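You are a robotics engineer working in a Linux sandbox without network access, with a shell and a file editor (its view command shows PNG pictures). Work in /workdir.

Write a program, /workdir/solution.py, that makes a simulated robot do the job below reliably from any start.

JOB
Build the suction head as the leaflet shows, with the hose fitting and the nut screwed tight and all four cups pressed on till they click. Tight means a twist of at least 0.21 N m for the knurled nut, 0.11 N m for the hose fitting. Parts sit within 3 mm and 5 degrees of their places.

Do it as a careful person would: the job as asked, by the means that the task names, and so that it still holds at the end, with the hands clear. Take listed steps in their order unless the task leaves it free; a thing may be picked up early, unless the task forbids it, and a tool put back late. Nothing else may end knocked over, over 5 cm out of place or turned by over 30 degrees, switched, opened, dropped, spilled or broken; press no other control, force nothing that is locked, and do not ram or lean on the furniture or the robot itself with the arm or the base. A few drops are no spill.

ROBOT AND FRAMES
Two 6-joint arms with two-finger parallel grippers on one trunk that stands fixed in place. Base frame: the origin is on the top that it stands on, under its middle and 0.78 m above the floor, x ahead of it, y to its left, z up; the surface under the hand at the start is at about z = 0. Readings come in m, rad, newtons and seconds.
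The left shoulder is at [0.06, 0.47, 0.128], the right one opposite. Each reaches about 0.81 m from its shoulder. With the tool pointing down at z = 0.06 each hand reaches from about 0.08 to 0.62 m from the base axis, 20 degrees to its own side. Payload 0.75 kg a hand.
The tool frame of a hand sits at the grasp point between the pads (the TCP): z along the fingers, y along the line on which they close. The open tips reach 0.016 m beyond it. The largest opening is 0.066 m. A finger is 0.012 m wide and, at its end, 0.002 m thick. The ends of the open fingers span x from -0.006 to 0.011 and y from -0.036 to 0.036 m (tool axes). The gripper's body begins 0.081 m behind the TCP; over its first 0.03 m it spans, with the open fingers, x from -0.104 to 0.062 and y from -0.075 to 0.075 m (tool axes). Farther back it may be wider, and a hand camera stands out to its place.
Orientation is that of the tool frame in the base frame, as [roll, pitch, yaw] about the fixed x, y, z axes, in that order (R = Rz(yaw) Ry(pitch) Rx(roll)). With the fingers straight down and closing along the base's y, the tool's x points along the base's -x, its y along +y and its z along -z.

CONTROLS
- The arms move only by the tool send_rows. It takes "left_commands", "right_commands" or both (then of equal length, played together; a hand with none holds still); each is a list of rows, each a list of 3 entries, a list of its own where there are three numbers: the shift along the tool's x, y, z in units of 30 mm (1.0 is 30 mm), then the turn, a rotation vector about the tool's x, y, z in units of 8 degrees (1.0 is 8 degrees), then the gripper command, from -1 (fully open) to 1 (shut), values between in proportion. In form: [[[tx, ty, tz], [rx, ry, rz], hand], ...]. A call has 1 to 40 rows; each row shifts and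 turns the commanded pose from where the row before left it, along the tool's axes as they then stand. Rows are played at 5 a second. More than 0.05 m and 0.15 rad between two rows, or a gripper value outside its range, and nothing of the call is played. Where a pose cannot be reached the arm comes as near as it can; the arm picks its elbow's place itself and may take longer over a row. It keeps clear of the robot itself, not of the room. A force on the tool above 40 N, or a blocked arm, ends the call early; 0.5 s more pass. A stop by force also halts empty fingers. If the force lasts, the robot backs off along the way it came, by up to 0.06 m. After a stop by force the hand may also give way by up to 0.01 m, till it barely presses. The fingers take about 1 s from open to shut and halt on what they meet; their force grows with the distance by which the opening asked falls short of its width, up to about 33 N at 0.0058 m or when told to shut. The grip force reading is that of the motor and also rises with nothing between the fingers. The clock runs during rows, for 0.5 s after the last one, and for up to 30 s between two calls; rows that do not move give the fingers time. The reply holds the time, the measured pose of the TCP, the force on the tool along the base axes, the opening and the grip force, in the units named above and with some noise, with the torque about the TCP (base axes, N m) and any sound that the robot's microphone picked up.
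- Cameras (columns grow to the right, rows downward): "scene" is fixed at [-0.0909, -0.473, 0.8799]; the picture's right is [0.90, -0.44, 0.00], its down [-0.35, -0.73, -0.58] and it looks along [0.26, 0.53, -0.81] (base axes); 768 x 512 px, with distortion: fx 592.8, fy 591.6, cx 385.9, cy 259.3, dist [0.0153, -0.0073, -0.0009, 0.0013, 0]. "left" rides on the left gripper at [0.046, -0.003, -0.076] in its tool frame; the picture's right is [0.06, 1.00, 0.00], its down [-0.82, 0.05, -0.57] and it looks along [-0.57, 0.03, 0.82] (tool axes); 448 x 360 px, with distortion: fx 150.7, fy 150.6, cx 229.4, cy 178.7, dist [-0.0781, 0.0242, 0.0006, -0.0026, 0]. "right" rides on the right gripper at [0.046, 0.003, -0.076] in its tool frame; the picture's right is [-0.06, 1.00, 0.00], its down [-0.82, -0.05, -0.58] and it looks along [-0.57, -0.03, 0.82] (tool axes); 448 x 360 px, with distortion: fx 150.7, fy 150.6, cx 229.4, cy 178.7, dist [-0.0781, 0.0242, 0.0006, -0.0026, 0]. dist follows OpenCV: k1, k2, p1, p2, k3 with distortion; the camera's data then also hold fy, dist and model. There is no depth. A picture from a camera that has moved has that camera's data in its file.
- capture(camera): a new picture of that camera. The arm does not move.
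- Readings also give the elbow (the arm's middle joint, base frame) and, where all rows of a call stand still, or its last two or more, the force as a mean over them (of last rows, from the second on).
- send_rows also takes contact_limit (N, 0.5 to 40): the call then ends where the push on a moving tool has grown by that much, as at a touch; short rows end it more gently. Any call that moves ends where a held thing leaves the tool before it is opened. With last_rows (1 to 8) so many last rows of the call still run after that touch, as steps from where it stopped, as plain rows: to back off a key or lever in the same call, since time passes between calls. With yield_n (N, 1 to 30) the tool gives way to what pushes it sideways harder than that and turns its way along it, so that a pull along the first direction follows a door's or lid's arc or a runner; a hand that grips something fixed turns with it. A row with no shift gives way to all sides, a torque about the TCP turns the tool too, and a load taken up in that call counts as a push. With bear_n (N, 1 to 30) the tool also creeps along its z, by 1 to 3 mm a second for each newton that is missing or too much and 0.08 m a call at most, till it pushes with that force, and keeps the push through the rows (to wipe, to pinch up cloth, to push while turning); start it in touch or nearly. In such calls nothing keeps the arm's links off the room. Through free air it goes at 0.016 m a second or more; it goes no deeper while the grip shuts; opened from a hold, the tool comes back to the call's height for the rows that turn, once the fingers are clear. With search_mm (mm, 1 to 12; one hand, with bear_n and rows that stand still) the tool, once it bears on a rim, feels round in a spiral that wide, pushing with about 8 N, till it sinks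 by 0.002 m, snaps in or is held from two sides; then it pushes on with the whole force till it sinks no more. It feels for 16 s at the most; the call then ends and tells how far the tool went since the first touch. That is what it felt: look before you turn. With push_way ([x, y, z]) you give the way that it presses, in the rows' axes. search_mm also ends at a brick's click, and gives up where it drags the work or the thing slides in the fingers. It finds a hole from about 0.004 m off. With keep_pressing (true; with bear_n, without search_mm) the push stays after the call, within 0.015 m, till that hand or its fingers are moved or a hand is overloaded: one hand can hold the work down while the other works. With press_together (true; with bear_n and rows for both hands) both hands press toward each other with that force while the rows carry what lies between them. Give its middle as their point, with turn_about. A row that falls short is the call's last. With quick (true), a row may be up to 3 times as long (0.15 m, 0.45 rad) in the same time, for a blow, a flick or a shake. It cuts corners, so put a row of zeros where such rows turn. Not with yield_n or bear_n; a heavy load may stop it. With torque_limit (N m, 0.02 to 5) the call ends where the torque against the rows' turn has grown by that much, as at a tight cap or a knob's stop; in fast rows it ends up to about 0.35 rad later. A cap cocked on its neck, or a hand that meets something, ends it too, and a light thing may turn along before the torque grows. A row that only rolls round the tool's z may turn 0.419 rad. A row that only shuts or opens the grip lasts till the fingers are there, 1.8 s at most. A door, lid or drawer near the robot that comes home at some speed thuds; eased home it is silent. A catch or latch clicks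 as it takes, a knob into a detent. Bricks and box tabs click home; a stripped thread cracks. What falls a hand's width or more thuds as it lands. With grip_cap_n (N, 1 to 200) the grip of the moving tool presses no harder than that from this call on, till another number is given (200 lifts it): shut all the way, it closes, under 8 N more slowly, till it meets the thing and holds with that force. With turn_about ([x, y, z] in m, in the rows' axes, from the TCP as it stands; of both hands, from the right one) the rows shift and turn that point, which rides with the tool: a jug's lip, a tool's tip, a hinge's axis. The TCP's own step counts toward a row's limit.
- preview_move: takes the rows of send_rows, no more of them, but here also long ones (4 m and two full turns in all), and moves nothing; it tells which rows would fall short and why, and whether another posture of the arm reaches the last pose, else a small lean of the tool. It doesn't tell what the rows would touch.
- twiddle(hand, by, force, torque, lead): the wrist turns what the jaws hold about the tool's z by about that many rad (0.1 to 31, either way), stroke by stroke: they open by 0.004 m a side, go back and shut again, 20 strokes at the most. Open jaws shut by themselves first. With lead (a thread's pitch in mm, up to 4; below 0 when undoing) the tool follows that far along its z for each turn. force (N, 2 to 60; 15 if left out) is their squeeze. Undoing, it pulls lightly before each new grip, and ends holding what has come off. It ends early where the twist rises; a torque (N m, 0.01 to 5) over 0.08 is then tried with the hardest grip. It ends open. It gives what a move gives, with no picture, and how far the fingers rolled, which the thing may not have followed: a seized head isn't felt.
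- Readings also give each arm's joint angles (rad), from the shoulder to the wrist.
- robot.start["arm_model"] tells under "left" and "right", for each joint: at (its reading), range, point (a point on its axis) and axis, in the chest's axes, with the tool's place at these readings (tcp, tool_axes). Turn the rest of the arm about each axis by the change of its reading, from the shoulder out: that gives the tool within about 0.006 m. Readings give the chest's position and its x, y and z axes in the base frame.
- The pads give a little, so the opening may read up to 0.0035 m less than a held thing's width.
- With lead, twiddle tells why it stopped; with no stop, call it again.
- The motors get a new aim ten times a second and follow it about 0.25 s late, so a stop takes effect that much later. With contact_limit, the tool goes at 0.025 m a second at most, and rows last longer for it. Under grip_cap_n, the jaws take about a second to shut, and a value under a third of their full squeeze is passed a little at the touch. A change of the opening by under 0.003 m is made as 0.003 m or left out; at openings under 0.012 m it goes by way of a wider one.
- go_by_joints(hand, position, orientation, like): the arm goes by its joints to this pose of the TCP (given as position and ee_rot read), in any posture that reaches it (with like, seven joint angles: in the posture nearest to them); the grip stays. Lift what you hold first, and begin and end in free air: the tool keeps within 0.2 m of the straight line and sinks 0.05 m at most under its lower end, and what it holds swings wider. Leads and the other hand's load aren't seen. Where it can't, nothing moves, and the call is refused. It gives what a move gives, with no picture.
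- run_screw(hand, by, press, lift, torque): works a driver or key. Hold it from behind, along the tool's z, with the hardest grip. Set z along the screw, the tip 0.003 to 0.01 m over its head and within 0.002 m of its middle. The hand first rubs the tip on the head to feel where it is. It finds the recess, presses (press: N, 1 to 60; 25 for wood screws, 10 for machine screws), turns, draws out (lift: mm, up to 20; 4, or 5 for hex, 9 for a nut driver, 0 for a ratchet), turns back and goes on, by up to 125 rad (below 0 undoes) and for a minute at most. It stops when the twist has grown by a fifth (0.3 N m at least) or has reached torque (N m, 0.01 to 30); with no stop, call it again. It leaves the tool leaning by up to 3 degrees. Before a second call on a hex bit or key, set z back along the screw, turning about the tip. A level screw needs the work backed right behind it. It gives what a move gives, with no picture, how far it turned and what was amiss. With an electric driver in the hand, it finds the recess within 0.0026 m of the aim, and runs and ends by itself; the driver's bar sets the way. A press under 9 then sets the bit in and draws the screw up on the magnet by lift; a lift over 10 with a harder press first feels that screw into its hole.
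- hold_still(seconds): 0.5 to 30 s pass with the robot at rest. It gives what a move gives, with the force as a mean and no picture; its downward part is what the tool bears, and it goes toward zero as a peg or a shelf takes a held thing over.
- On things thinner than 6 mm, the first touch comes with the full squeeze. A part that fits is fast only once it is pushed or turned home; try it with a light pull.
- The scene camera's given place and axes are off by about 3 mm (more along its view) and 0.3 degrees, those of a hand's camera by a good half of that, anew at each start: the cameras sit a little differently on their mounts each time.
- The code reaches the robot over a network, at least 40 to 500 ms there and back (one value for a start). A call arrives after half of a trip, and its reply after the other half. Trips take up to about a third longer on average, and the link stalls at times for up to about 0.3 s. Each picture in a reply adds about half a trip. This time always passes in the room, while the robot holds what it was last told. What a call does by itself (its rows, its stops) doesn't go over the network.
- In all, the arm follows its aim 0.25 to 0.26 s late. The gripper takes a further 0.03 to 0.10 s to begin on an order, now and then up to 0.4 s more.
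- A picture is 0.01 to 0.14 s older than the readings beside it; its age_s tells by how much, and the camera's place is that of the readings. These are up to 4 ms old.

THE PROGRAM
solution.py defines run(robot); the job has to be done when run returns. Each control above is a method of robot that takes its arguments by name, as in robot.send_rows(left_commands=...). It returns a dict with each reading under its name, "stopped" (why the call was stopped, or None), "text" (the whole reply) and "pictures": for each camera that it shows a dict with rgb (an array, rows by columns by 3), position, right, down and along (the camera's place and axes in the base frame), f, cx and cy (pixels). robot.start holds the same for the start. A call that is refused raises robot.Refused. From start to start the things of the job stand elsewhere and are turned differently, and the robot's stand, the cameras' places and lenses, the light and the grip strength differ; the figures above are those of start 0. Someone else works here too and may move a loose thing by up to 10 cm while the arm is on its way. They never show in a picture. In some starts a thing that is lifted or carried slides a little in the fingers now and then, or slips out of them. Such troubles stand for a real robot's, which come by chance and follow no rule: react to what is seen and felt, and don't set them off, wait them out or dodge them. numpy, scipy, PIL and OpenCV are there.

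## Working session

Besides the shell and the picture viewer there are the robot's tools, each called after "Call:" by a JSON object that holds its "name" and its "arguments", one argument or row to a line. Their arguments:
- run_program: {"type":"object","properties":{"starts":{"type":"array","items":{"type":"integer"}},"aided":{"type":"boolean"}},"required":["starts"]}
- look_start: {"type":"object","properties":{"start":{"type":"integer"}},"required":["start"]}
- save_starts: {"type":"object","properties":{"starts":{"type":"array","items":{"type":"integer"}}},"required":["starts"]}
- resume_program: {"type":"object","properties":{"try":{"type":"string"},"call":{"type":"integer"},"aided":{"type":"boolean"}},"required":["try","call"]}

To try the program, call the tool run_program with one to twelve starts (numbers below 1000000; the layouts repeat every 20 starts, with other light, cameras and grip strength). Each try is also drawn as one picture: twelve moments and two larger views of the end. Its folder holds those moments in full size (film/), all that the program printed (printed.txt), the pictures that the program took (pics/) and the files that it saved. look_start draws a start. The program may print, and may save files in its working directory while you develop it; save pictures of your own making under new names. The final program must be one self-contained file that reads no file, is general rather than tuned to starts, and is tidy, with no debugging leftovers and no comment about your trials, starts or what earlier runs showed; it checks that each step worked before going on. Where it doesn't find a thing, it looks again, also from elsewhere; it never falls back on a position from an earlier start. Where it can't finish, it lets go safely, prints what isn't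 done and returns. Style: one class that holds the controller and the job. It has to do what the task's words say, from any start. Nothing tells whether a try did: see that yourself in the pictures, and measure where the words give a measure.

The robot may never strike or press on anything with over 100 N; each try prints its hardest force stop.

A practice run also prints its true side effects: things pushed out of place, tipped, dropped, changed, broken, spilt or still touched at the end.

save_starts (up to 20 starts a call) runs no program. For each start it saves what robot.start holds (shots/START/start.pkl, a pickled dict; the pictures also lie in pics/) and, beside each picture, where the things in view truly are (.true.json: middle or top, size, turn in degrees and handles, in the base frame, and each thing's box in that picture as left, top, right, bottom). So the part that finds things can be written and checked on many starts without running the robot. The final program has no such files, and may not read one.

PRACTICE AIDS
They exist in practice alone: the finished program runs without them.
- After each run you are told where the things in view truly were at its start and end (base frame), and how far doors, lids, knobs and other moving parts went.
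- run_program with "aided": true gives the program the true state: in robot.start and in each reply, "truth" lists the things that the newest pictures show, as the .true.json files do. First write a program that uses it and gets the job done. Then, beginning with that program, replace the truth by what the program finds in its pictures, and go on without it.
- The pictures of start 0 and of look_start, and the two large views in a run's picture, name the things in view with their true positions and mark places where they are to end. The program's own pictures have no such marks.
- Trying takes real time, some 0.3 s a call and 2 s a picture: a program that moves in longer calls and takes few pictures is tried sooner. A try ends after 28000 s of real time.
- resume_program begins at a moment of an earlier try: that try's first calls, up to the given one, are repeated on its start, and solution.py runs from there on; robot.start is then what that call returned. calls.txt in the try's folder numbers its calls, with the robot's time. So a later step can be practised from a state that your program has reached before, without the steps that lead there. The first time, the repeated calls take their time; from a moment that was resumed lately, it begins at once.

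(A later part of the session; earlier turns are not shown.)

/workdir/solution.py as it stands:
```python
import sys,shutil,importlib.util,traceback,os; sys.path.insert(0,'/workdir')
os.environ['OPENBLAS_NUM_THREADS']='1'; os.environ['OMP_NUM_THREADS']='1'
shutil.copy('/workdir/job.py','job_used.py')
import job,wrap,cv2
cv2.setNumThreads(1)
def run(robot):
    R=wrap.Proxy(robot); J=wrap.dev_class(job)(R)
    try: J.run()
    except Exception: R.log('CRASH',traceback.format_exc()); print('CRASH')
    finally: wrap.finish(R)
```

```bash
cd /workdir && cp final_050.py solution.py && cmp solution.py final.py && wc solution.py && sed -n 1,520p solution.py
```

```text
  2022  13490 108226 solution.py
"""Builds the suction head of the leaflet with a two-armed robot.

One Kalman filter holds the errors of both arms, the camera mounts and the poses of all
things, and is updated by fitting the things' edges to each picture. A sampling planner picks
grasps that keep clear of the rest. Each step is checked by sight or by feel, and tried again
where it failed.
"""
from itertools import product
from operator import itemgetter
from types import SimpleNamespace

import cv2
import numpy as np
from scipy.spatial import ConvexHull
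from scipy.spatial.transform import Rotation

MM, DEG = 1e-3, np.pi / 180
EX, EY, EZ = np.eye(3)
DOWN = np.diag([-1.0, 1.0, -1.0])
OPEN = 66 * MM
MERIT = itemgetter(0)


class Record(SimpleNamespace):
    __eq__, __ne__, __hash__ = object.__eq__, object.__ne__, object.__hash__


# ---------------------------------------------------------------- geometry

def rot(vector):
    return cv2.Rodrigues(np.asarray(vector, float))[0]


def rotvec(R):
    return Rotation.from_matrix(R).as_rotvec()


def pose(R=np.eye(3), p=(0, 0, 0)):
    T = np.eye(4)
    T[:3, :3], T[:3, 3] = R, p
    return T


def inv(T):
    return pose(T[:3, :3].T, -T[:3, :3].T @ T[:3, 3])


def apply(T, points):
    return points @ np.swapaxes(T[..., :3, :3], -1, -2) + (T[..., None, :3, 3] if T.ndim > 2 else T[:3, 3])


def shifted(T, offset):
    T = T.copy()
    T[..., :3, 3] += offset
    return T


def moved(T, step):
    """T turned about its own origin and shifted, by a rotation vector and an offset."""
    return pose(rot(step[:3]) @ T[:3, :3], T[:3, 3] + step[3:])


def step_to(goal, T):
    return np.r_[rotvec(goal[:3, :3] @ T[:3, :3].T), goal[:3, 3] - T[:3, 3]]


def norm(v):
    return np.linalg.norm(v, axis=-1)


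def unit(v):
    return v / (norm(v)[..., None] + 1e-12)


def angle(a, b):
    return np.arccos(np.clip(unit(a) @ unit(b), -1, 1))


def swing(a, b):
    """The shortest rotation that takes direction a to direction b."""
    return rot(unit(np.cross(a, b)) * angle(a, b))


def skew(v):
    return np.array([[0, -v[2], v[1]], [v[2], 0, -v[0]], [-v[1], v[0], 0]])


def spread(turn, shift):
    """Standard deviations of a pose from degrees and millimetres, each one number or three."""
    return np.r_[np.ones(3) * turn * DEG, np.ones(3) * shift * MM]


def turns(axis, angles):
    """Rotation matrices about the y (1) or z (2) axis."""
    R = np.zeros(np.shape(angles) + (3, 3))
    i, j = (axis + 1) % 3, (axis + 2) % 3
    R[..., axis, axis] = 1
    R[..., i, i] = R[..., j, j] = np.cos(angles)
    R[..., j, i], R[..., i, j] = np.sin(angles), -np.sin(angles)
    return R


def pointing(tilts, spins):
    """Tool poses by tilt against the vertical and by turn about it."""
    tilt, spin = np.meshgrid(tilts, spins, indexing='ij')
    poses = np.tile(np.eye(4), tilt.shape + (1, 1))
    poses[..., :3, :3] = turns(2, spin) @ DOWN @ turns(1, -tilt)
    return poses


# ---------------------------------------------------------------- shapes (given in mm)

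def convex(points):
    points = np.array(points, float) * MM
    planes = np.unique(ConvexHull(points).equations.round(7), axis=0)
    return Record(points=points, planes=planes)


def slab(xs, ys, zs):
    return convex([(x, y, z) for x in xs for y in ys for z in zs])


def drum(r0, z0, r1, z1, x=0, sides=20):
    a = (np.arange(sides) + 0.5) * 2 * np.pi / sides
    return convex(np.vstack([np.c_[x + r * np.cos(a), r * np.sin(a), z + 0 * a] for r, z in ((r0, z0), (r1, z1))]))


def line(a, b, count):
    """Edge samples: rows of a point and a tangent."""
    a, b = np.array(a) * MM, np.array(b) * MM
    return np.c_[np.linspace(a, b, 2 * count + 1)[1::2], np.tile(unit(b - a), (count, 1))]


def ring(x, y, z, r, count=14):
    a = np.arange(count) * 2 * np.pi / count
    return np.c_[np.c_[x + r * np.cos(a), y + r * np.sin(a), z + 0 * a] * MM, -np.sin(a), np.cos(a), 0 * a]


def rim(xs, ys, zs, pitch):
    """The top edges of a slab; the last column is the height of the side below them."""
    corners = [(xs[0], ys[0]), (xs[1], ys[0]), (xs[1], ys[1]), (xs[0], ys[1])]
    rows = np.vstack([line((*a, zs[1]), (*b, zs[1]), int(norm(np.subtract(a, b)) / pitch))
                      for a, b in zip(corners, corners[1:] + corners[:1])])
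    return np.c_[rows, np.full(len(rows), (zs[1] - zs[0]) * MM)]


def shape(pieces, edges=(), **more):
    points = np.vstack([piece.points for piece in pieces])
    edges = np.vstack([np.pad(e, ((0, 0), (0, 7 - e.shape[1]))) for e in edges] + [np.zeros((0, 7))])
    underside = (edges[:, :3] - edges[:, 6:] * EZ)[edges[:, 6] > 0]
    skin = np.vstack([points[::1 + len(points) // 100], underside, underside[::4] * [1, 0, 1]])
    return Record(pieces=pieces, edges=edges, skin=skin, low=points.min(0), high=points.max(0),
                  middle=(points.min(0) + points.max(0)) / 2, **more)


def turned(profile, pieces=(), edges=(), coloured=slice(None), **more):
    """A round part from (radius, height, radius, height) sections; rests are the tilts at which it can lie."""
    drums = [drum(*section) for section in profile]
    rings = [ring(0, 0, z, r, int(2.5 * r)) for r, z in np.unique(np.reshape(profile, (-1, 2)), axis=0)]
    return shape(drums + list(pieces), rings + list(edges), profile=np.array(profile, float),
                 coloured=shape(drums[coloured] or drums), tinted=len(drums[coloured]) > 0, **more)


def ridges(prism):
    """The edges of an upright prism."""
    low, high = np.split(prism.points / MM, 2)
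    return [line(a, b, 5) for starts, ends in ((low, np.roll(low, 1, 0)), (high, np.roll(high, 1, 0)), (low, high))
            for a, b in zip(starts, ends)]


BORES, PORT = (-84, -44, 44, 84), 122
BOARD = (-130, 130), (-330, 330), (0, 6)
RACK = (-84, -56), (125, 291), (6, 23)
BLOCK = (-108, 138), (-28, 28), (-32, 0)
GASKET = (-102, 102), (-23, 23), (0, 3)
PLATE = (-102, 102), (-22, 22), (0, 8)
RAILS = [slab((43, 107), (y - 3, y + 3), (0, 14)) for y in (-188, -62, 62, 188)]
HEXAGON = drum(12.7, 7, 12.7, 21.7, sides=6)
SHAPES = dict(
    board=shape([slab(*BOARD[:2], (-12, 6)), slab(*RACK)] + RAILS,
                [rim(*BOARD, 8), rim(*RACK, 5)] + [ring(-70, 208 + y, 23, 6.1) for y in (-67.5, -22.5, 22.5, 67.5)]),
    block=shape([slab(*BLOCK), drum(4, 0, 4, 29, sides=8), drum(2.5, 0, 2.5, 7, -22, 8), drum(2.5, 0, 2.5, 7, 22, 8)],
                [rim(*BLOCK, 4)] + [ring(x, 0, 0, 6.3) for x in BORES + (PORT,)]),
    gasket=shape([slab(*GASKET)], [rim(*GASKET, 4)] + [ring(x, 0, 3, 6.2) for x in BORES] + [ring(0, 0, 3, 4.6)]),
    plate=shape([slab(*PLATE)], [rim(*PLATE, 4)] + [ring(x, 0, 8, 5.4) for x in BORES] + [ring(0, 0, 8, 4.7)]),
    stem=turned([(5.8, 0, 5.8, 16), (9.3, 16, 9.3, 21), (4.9, 21, 4.9, 46), (3.7, 46, 3.7, 56)], rests=(0, 92)),
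    cup=turned([(8.7, 0, 8.7, 11), (8.7, 11, 13.2, 15), (13.2, 15, 10.2, 18.5), (10.2, 18.5, 15, 26)],
               rests=(0, 73, 180)),
    nut=turned([(9.1, 0, 9.1, 5.5), (14.7, 5.5, 14.7, 20)], [], [ring(0, 0, z, 4, 12) for z in (0, 20)], slice(0),
               rests=(0, 24, 44, 90, 180)),
    fitting=turned([(5.6, 0, 5.6, 7), (8, 22, 8, 30), (9, 30, 9, 33)], [HEXAGON], ridges(HEXAGON), slice(2, 3),
                   rests=(0, 55, 90, 180)),
    # What stands behind the board (the leaflet on its stand, and stock), in the board's frame.
    backdrop=shape([convex([(x, y, z) for x, z in ((132, 0), (335, 0), (335, 270), (264, 270)) for y in (-25, 425)]),
                    slab((185, 265), (-115, -15), (0, 70)), slab((250, 450), (-520, -200), (0, 115))]),
    trunk=shape([drum(58, 0, 58, 60, sides=12), drum(24, 60, 24, 420, sides=12)]),
    foot=shape([drum(107, 0, 107, 160, sides=12), drum(107, 160, 70, 225, sides=12)]))

# One finger with the jaws shut, and the gripper's body, in the tool frame.
FINGER = [[(9.8, 0, 16.3), (0, 0, 15.6), (9.8, 2, 16.3), (0, 2, 15.6), (19.5, 26, -36.5), (21, 5.3, -38),
           (-25.4, 6.9, -53.4), (-20, 26, -50)],
          [(x, y, z) for x in (-19, 24) for y, z in ((6, -39), (31, -38), (36, -50), (36, -76), (8, -76))]]
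FINGER_EDGES = [((9.75, 0.06, 16.41), (0.03, -0.25, 15.38), 4), ((-1.2, 0.1, 11.9), (-22.9, 6.1, -46.5), 20),
                ((10.2, 1.4, 13.8), (14.6, 13, -10.1), 14)]
BODY = (-104, 62), (-75, 75), (-135, -81)
WRIST = shape([slab(*BODY), slab((-35, 35), (-35, 35), (-230, -135))])


def jaws(gap):
    """The two fingers at an opening."""
    def side(points, sign):
        return (np.array(points) + [0, gap / MM / 2, 0]) * [1, sign, 1]
    return shape([convex(side(piece, s)) for piece in FINGER for s in (-1, 1)],
                 [line(side(a, s), side(b, s), n) for a, b, n in FINGER_EDGES for s in (-1, 1)])


def hand_points(gap):
    """Points on the fingers and on the gripper's body, for checks of clearance."""
    wedge, root = np.array(FINGER[0], float), np.array(FINGER[1], float)
    ribs = [np.linspace(wedge[a], wedge[b], 7) for a, b in ((0, 5), (1, 6), (2, 4), (3, 7))]
    finger = np.vstack(ribs + [(ribs[0] + ribs[1]) / 2, (ribs[2] + ribs[3]) / 2, root]) + [0, gap / MM / 2, 0]
    body = [(x, y, z) for x in np.linspace(*BODY[0], 7) for y in np.linspace(*BODY[1], 7) for z in BODY[2]
            if z == BODY[2][1] or x in BODY[0] or y in BODY[1]]
    return (np.vstack([finger, finger * [1, -1, 1], body]) + [0, 0, 2]) * MM


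def distance(form, points, reach=30 * MM):
    """Distance of points from a shape; beyond reach it is only a lower bound."""
    x, y, z = (abs(points[..., k] - form.middle[k]) - (form.high - form.low)[k] / 2 for k in range(3))
    result = np.maximum(np.maximum(x, y), z)
    near = result < reach
    if near.any():
        close = np.vstack([points[near].T, np.ones(near.sum())])
        result[near] = np.min([(piece.planes @ close).max(0) for piece in form.pieces], 0)
    return result


def hides(form, eye, points, margin):
    """Which points the shape, grown by a margin, hides from the eye."""
    hidden = np.zeros(len(points), bool)
    rays = points - eye
    near = norm(np.cross(unit(rays), form.middle - eye)) < norm(form.high - form.low) / 2 + 2 * MM
    for piece in form.pieces if near.any() else ():
        slope = rays[near] @ piece.planes[:, :3].T + 1e-12
        t = (margin - piece.planes[:, 3] - piece.planes[:, :3] @ eye) / slope
        enter, leave = np.where(slope < 0, t, 0).max(1), np.where(slope > 0, t, 9).min(1)
        hidden[near] |= (enter < leave) & (enter < 1 - (2.5 * abs(margin) + MM) / norm(rays[near]))
    return hidden


def outline(form, eye):
    """The edges of a round part that an eye sees: points, normals across the view, and on which side its colour is."""
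    side = unit(np.cross(EZ, eye))
    flanks = [line(s * r0 * side + z0 * EZ, s * r1 * side + z1 * EZ, int(np.ceil((z1 - z0) / 2.5)))
              for r0, z0, r1, z1 in form.profile for s in (-1, 1)]
    edges = np.vstack([form.edges[:, :6]] + flanks)
    edges = edges[~hides(form, eye, edges[:, :3], -0.15 * MM)]
    points, normals = edges[:, :3], np.cross(edges[:, 3:], unit(edges[:, :3] - eye))
    beside = np.vstack([points + s * 0.7 * MM * unit(normals) for s in (-1, 1)])
    inner, outer = np.split(hides(form.coloured, eye, 3 * beside - 2 * eye, 0) * form.tinted, 2)
    return points, normals, inner.astype(float) - outer


# ---------------------------------------------------------------- pictures

def project(lens, points):
    depth = np.maximum(points[..., 2], 2 * MM)
    x, y = np.clip(points[..., 0] / depth, -4, 4), np.clip(points[..., 1] / depth, -4, 4)
    k1, k2, p1, p2, k3 = lens.dist
    r2 = x * x + y * y
    gain = 1 + r2 * (k1 + r2 * (k2 + r2 * k3))
    return np.stack([lens.fx * (x * gain + 2 * p1 * x * y + p2 * (r2 + 2 * x * x)) + lens.cx,
                     lens.fy * (y * gain + p1 * (r2 + 2 * y * y) + 2 * p2 * x * y) + lens.cy], -1)


def sample(image, pixels, how=cv2.INTER_LINEAR):
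    """The image at a two-dimensional array of pixel positions; zero outside."""
    return cv2.remap(image, pixels.astype(np.float32), None, how)


def within(mask, pixels):
    return sample(mask.view(np.uint8), pixels[None], cv2.INTER_NEAREST)[0] > 0 if len(pixels) else np.zeros(0, bool)


def silhouette(view, hulls, grow=0):
    """The mask of convex bodies, each given by its corners in the camera's frame."""
    mask = np.zeros(view.image.shape[:2], np.uint8)
    for points in hulls:
        if points[:, 2].min() > 5 * MM:
            corners = np.round(project(view.lens, points) * 8).astype(np.int32)
            cv2.fillConvexPoly(mask, cv2.convexHull(corners), 1, shift=3)
    return cv2.dilate(mask, np.ones((2 * grow + 1,) * 2)) > 0


def blur(image, sigma):
    return cv2.GaussianBlur(image, (0, 0), sigma)


def ramp(value, zero, one):
    return np.clip((value - zero) / (one - zero), 0, 1)


def edge_maps(image):
    """How clearly each pixel is an edge across each of eight directions."""
    smooth = blur(np.sqrt(image + 0.01), 0.8).reshape(*image.shape[:2], -1)
    gx, gy = (cv2.Sobel(smooth, -1, a, 1 - a).reshape(smooth.shape) / 8 for a in (1, 0))
    xx, xy, yy = (np.einsum('ijk,ijk->ij', a, b) for a, b in ((gx, gx), (gx, gy), (gy, gy)))
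    power = xx + yy + 1e-9
    maps = []
    for a in np.arange(8) * np.pi / 8:
        c, s = np.float32(np.cos(a)), np.float32(np.sin(a))
        share = np.square((xx * c * c + 2 * xy * c * s + yy * s * s) / power)
        maps.append(share * share * power / (power + np.float32(0.025 ** 2)))
    return maps


def edge_field(image, colour):
    """For each pixel: the doubled direction of its edge, whatever the contrast, and the fall of a colour."""
    smooth = np.log(blur(image, 0.7) + 0.05)
    gx, gy = (cv2.Sobel(smooth, -1, a, 1 - a) / 8 for a in (1, 0))
    xx, xy, yy = ((a * b).sum(2) for a, b in ((gx, gx), (gx, gy), (gy, gy)))
    level = cv2.dilate(xx + yy, np.ones((3, 3))) + np.float32(0.05 ** 2)
    return np.dstack([(xx - yy) / level, 2 * xy / level] + [cv2.Sobel(colour, -1, a, 1 - a) / -3 for a in (1, 0)])


def nearest_edges(image, pixels, normals, reach):
    """Offset and strength of the best edge along each normal, within reach pixels."""
    steps = np.arange(-reach - 1, reach + 1.01, 0.5)
    along = pixels[:, None] + steps[None, :, None] * normals[:, None]
    sideways = (normals[:, ::-1] * [1, -1])[:, None]
    profile = sum(sample(image, along + k * sideways, cv2.INTER_CUBIC) for k in (-0.8, 0, 0.8)) / 3
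    change = profile[:, :-2] - profile[:, 2:]
    slope = norm(change)
    middle = slope[:, 1:-1]
    merit = ((middle >= slope[:, :-2]) & (middle > slope[:, 2:])) * middle / (middle + 0.04)
    merit = merit * np.exp(-0.5 * (steps[2:-2] / reach) ** 2)
    best, rows = merit.argmax(1) + 1, np.arange(len(pixels))
    before, peak, after = (slope[rows, best + k] for k in (-1, 0, 1))
    found = merit.max(1) > 0
    offset = steps[best + 1] + 0.25 * (before - after) / np.minimum(before - 2 * peak + after, -1e-9)
    return np.where(found, offset, 0), peak * found


# ---------------------------------------------------------------- arm kinematics

def forward(arm, q):
    """Tool pose, joint axes and points on them, for joint angles (also for many at once)."""
    R1 = turns(2, q[..., 0])
    R3 = R1 @ turns(1, q[..., 1] + q[..., 2])
    R4 = R3 @ turns(2, q[..., 3])
    R = R4 @ turns(1, q[..., 4]) @ turns(2, q[..., 5])
    elbow = arm.shoulder + (R1 @ turns(1, q[..., 1] + arm.bend))[..., 2] * arm.lengths[0]
    wrist = elbow + R3[..., 2] * arm.lengths[1]
    T = np.zeros(q.shape[:-1] + (4, 4))
    T[..., :3, :3], T[..., :3, 3], T[..., 3, 3] = R, wrist + R[..., 2] * arm.lengths[2], 1
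    axes = np.stack([R1[..., 2], R1[..., 1], R1[..., 1], R3[..., 2], R4[..., 1], R[..., 2]], -2)
    shoulder = arm.shoulder + 0 * elbow
    return T, axes, np.stack([shoulder, shoulder, elbow, wrist, wrist, wrist], -2)


def inverse(arm, T):
    """Joint angles with the elbow up and the wrist bent down; not a number where out of reach."""
    upper, fore, hand = arm.lengths
    w = T[..., :3, 3] - hand * T[..., :3, 2] - arm.shoulder
    span = np.where(norm(w) < upper + fore, norm(w), np.nan)
    q1 = np.arctan2(w[..., 1], w[..., 0])
    lean = np.arctan2(norm(w[..., :2]), w[..., 2])
    q2 = lean - np.arccos(np.clip((upper ** 2 + span ** 2 - fore ** 2) / (2 * upper * span), -1, 1)) - arm.bend
    q23 = lean + np.arccos(np.clip((fore ** 2 + span ** 2 - upper ** 2) / (2 * fore * span), -1, 1))
    R = np.swapaxes(turns(2, q1) @ turns(1, q23), -1, -2) @ T[..., :3, :3]
    return np.stack([q1, q2, q23 - q2, np.arctan2(R[..., 1, 2], R[..., 0, 2]), np.arccos(np.clip(R[..., 2, 2], -1, 1)),
                     np.arctan2(R[..., 2, 1], -R[..., 2, 0])], -1)


def gravity(arm, q):
    """Rough torques of the arm's own weight about its joints."""
    T, axes, points = forward(arm, q)
    masses = ((1, 0.8, 0.35 * points[1] + 0.65 * points[2]), (2, 0.32, 0.67 * points[2] + 0.33 * points[3]),
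              (3, 0.41, 0.17 * points[2] + 0.83 * points[3]), (5, 0.77, apply(T, np.array([-10, 0, -100]) * MM)))
    torque = np.zeros(6)
    for last, mass, centre in masses:
        lever = centre - points[:last + 1]
        torque[:last + 1] += 9.81 * mass * (axes[:last + 1, 1] * lever[:, 0] - axes[:last + 1, 0] * lever[:, 1])
    return torque


def joint_errors(arm, q):
    """The matrix that takes an arm's error terms (offsets, sag, slack) to errors of its joints."""
    torque = gravity(arm, q)
    return np.hstack([np.eye(6), np.diag(torque)[:, 1:5], np.diag(np.tanh(torque / 0.03))[:, 3:]])


# Colours, from the logarithms of red to green, of brightness and of blue to green, each beside the board's wood.
LIKENESS = dict(
    board=lambda red, light, blue: ramp(light, -0.5, -0.25) * ramp(abs(blue), 0.09, 0.04),
    block=lambda red, light, blue: ramp(light, -0.45, -0.1) * ramp(blue, 0.05, 0.15) * ramp(abs(red + 0.1), 0.4, 0.25),
    gasket=lambda red, light, blue: ramp(red, 0.25, 0.6) * ramp(blue, -0.55, -0.35),
    plate=lambda red, light, blue: ramp(red, -0.2, -0.45) * ramp(blue, 0.35, 0.52),
    stem=lambda red, light, blue: ramp(blue - 0.15 * light, -0.12, -0.6) * ramp(red + 0.2 * blue, 0.15, 0.05),
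    cup=lambda red, light, blue: ramp(red, -0.25, -0.7) * ramp(blue, 0.5, 0.35),
    nut=lambda red, light, blue: ramp(light - cv2.blur(light, (61, 61)), -0.3, -0.7) * ramp(abs(red + 0.1), 0.45, 0.3),
    fitting=lambda red, light, blue: ramp(red + 0.2 * blue + 0.05 * light, 0.1, 0.3))
WOOD, WOOD_ON_TABLE = np.float32([0.1, -0.55, -0.2]), np.float32([0.065, 0.55, -0.09])
ARM_ERRORS = np.r_[0.012, 0.015, 0.02, 0.035, 0.035, 0.035, 0.003, 0.005, 0.015, 0.015, 0.003, 0.003, 0.003]
ARM_DRIFT = spread(0.15, 0.6)
DESCENT = np.r_[0, 0, 0, -4 * MM * EZ]
SOFTNESS = np.array([0, 2.7, 1.75, 0, 0, 0]) * 1e-3
FRICTION, STRAIGHT_WRIST, RESERVE = 3.5, 0.3, np.array([0, 0, 0, 0.2, 0, 0.3])
# Where the left hand looks from in a survey: x, y, z, and yaw and tilt in degrees. The right hand mirrors it.
SURVEY = ((0.19, 0.26, 0.17, 0, 0), (0.30, 0.24, 0.17, -15, 10), (0.26, 0.06, 0.16, -35, 10),
          (0.19, 0.05, 0.15, -10, -5), (0.24, 0.17, 0.12, -90, 15))
PAD, FINGERTIP = np.array([3, 0, 12]) * MM, np.array([5, 0, 18.3]) * MM
NO_TILT, SLIGHT_TILTS = np.zeros(1), np.arange(-20, 21, 5) * DEG
TILTS, ALL_TILTS = np.arange(-60, 61, 5) * DEG, np.arange(-180, 180, 10) * DEG
NOWHERE = pose(p=-EZ)
# The planes that bound the work area; the first is the table's top.
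FENCE = np.array([[0, 0, 1, 0], [-1, 0, 0, 0.71], [0, -1, 0, 0.63], [0, 1, 0, 0.63], [-0.56, -0.83, 0, 0.8],
                  [-0.56, 0.83, 0, 0.8]])


def handling(height, gaps, opening, squeeze, seat=0, entry=0, slack=3.5, start=0, pitch=0, twist=0, weight=0):
    """How a kind of thing is held and mounted (mm, N, N m).

    Its seat is a height on the block. It meets the block at entry above that, its thread catches at start, and it may
    be let go at slack above where it comes to rest.
    """
    return Record(height=height * MM, gaps=np.array(gaps) * MM, opening=opening * MM, squeeze=squeeze, seat=seat * MM,
                  entry=entry * MM, slack=slack * MM, start=start * MM, pitch=pitch * MM, twist=twist, weight=weight)


KINDS = dict(
    block=handling(-22, (51, 59), 66, 200, weight=6),
    fitting=handling(17, (18, 27), 40, 200, -7.5, 7.5, 2, start=4.5, pitch=1.5, twist=0.19),
    gasket=handling(-2, (42, 49), 56, 14, 0, 29),
    stem=handling(33, (6, 12), 28, 200, -13, 16, 8),
    plate=handling(-1, (40, 47), 54, 200, 8, 35),
    nut=handling(12, (25, 32), 44, 200, 16, 13, 3, start=7, pitch=1.25, twist=0.32),
    cup=handling(16, (14, 32), 44, 15, 34, 9, 4.5))
AROUND = np.vstack([np.zeros(3), np.eye(3), -np.eye(3)]) * 15 * MM


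def tint(image, sigma=0.6):
    logs = np.log(blur(image, sigma) + 0.03)
    return logs - logs[..., 1:2] * np.float32([1, 0, 1])


def likeness(image, wood, kind):
    """For each pixel, from 0 to 1, how much its colour is that of a kind of thing."""
    return LIKENESS[kind](*np.moveaxis(tint(image) - wood, 2, 0)).astype(np.float32)


class SuctionHeadJob:
    """The controller and the job. A step that fails raises RuntimeError and is tried again."""

    def __init__(self, robot):
        self.robot = robot
        self.x, self.P = np.zeros(0), np.zeros((0, 0))
        self.things = []
        self.arms = [self.make_arm(name) for name in ('left', 'right')]
        self.scene = self.make_camera('scene', None, np.eye(4), spread(0.35, 3.5))
        self.add('trunk', None, np.eye(4))
        for arm in self.arms:
            self.add('foot', None, pose(p=arm.shoulder * [1, 1, 0]))
        self.sounds, self.target, self.bad_poses = [], NOWHERE, []
        self.board_top = BOARD[2][1] * MM
        self.slabs = [self.add(kind, None, NOWHERE, np.zeros(6)) for kind in ('board', 'block', 'gasket', 'plate')]
        self.board, self.block, self.gasket, self.plate = self.slabs
        self.backdrop = self.add('backdrop', self.board, np.eye(4))
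        self.parts = [self.add(kind, None, NOWHERE) for kind in ['fitting', 'nut'] + 4 * ['stem', 'cup']]
        self.fitting, self.nut = self.parts[:2]
        self.stems, self.cups = self.parts[2::2], self.parts[3::2]
        self.surveyed = self.block_ready = False
        self.read(robot.start)

    # ------------------------------------------------------------ the model of the room

    def new_states(self, sigma):
        start = len(self.x)
        self.x, self.P = np.r_[self.x, 0 * sigma], np.pad(self.P, (0, len(sigma)))
        self.P[start:, start:] = np.diag(sigma ** 2)
        return slice(start, len(self.x))

    def make_arm(self, name):
        start = self.robot.start
        model, real = start['arm_model'][name], [0, 1, 3, 4, 5, 6]
        points, axes, at = (np.array(model[key])[real] for key in ('point', 'axis', 'at'))
        upper, fore, hand = points[2] - points[1], points[4] - points[2], model['tcp'] - points[4]
        signs = np.sign([axes[0, 2], 1, 1, axes[3] @ fore, 1, axes[5] @ hand])
        arm = Record(kind='arm', name=name, parent=None, signs=signs, shoulder=points[1] + start['chest position'],
                     lengths=norm(np.array([upper, fore, hand])), q=at * signs,
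                     bend=np.arctan2(upper @ np.cross(axes[1], EZ), upper[2]) - at[1],
                     limits=np.sort(np.array(model['range'])[real] * signs[:, None]),
                     errors=self.new_states(ARM_ERRORS), slot=self.new_states(ARM_DRIFT),
                     synced=False, parked=False, pace=1.0, offset=np.zeros(6), gap=OPEN, asked=OPEN, held=None)
        arm.base = arm.command = self.tool_reading(start, name)
        arm.camera = self.make_camera(name, arm, inv(arm.base), spread(0.25, 1.8))
        arm.fingers = Record(kind='fingers', parent=arm, base=np.eye(4), slot=None, shape=jaws(OPEN))
        return arm

    def make_camera(self, name, parent, to_parent, sigma):
        picture = self.robot.start['pictures'][name]
        R = Rotation.from_matrix(np.array([picture[key] for key in ('right', 'down', 'along')]).T).as_matrix()
        lens = Record(fx=picture['f'], fy=picture['fy'], cx=picture['cx'], cy=picture['cy'],
                      dist=np.array(picture['dist'], float))
        return Record(kind='camera', name=name, parent=parent, base=to_parent @ pose(R, picture['position']),
                      slot=self.new_states(sigma), lens=lens, wood=WOOD, checks=0)

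    def add(self, kind, parent, base, sigma=None):
        """A new thing, at a pose in its parent's frame; without sigma it is fixed there."""
        thing = Record(kind=kind, shape=SHAPES[kind], parent=parent, base=base, lost=base[2, 3] < 0,
                       slot=None if sigma is None else self.new_states(sigma), how=KINDS.get(kind),
                       aim=None, seat=None, fast=False, turned=0.0, attempts=0, misses=[], guess=(0.3, None))
        self.things.append(thing)
        return thing

    def put(self, thing, parent, base, sigma):
        """Forgets where a thing was, and gives it a pose in its parent's frame."""
        thing.parent, thing.base, thing.lost = parent, base, False
        self.x[thing.slot] = self.P[thing.slot] = self.P[:, thing.slot] = 0
        self.loosen(thing, sigma)
```

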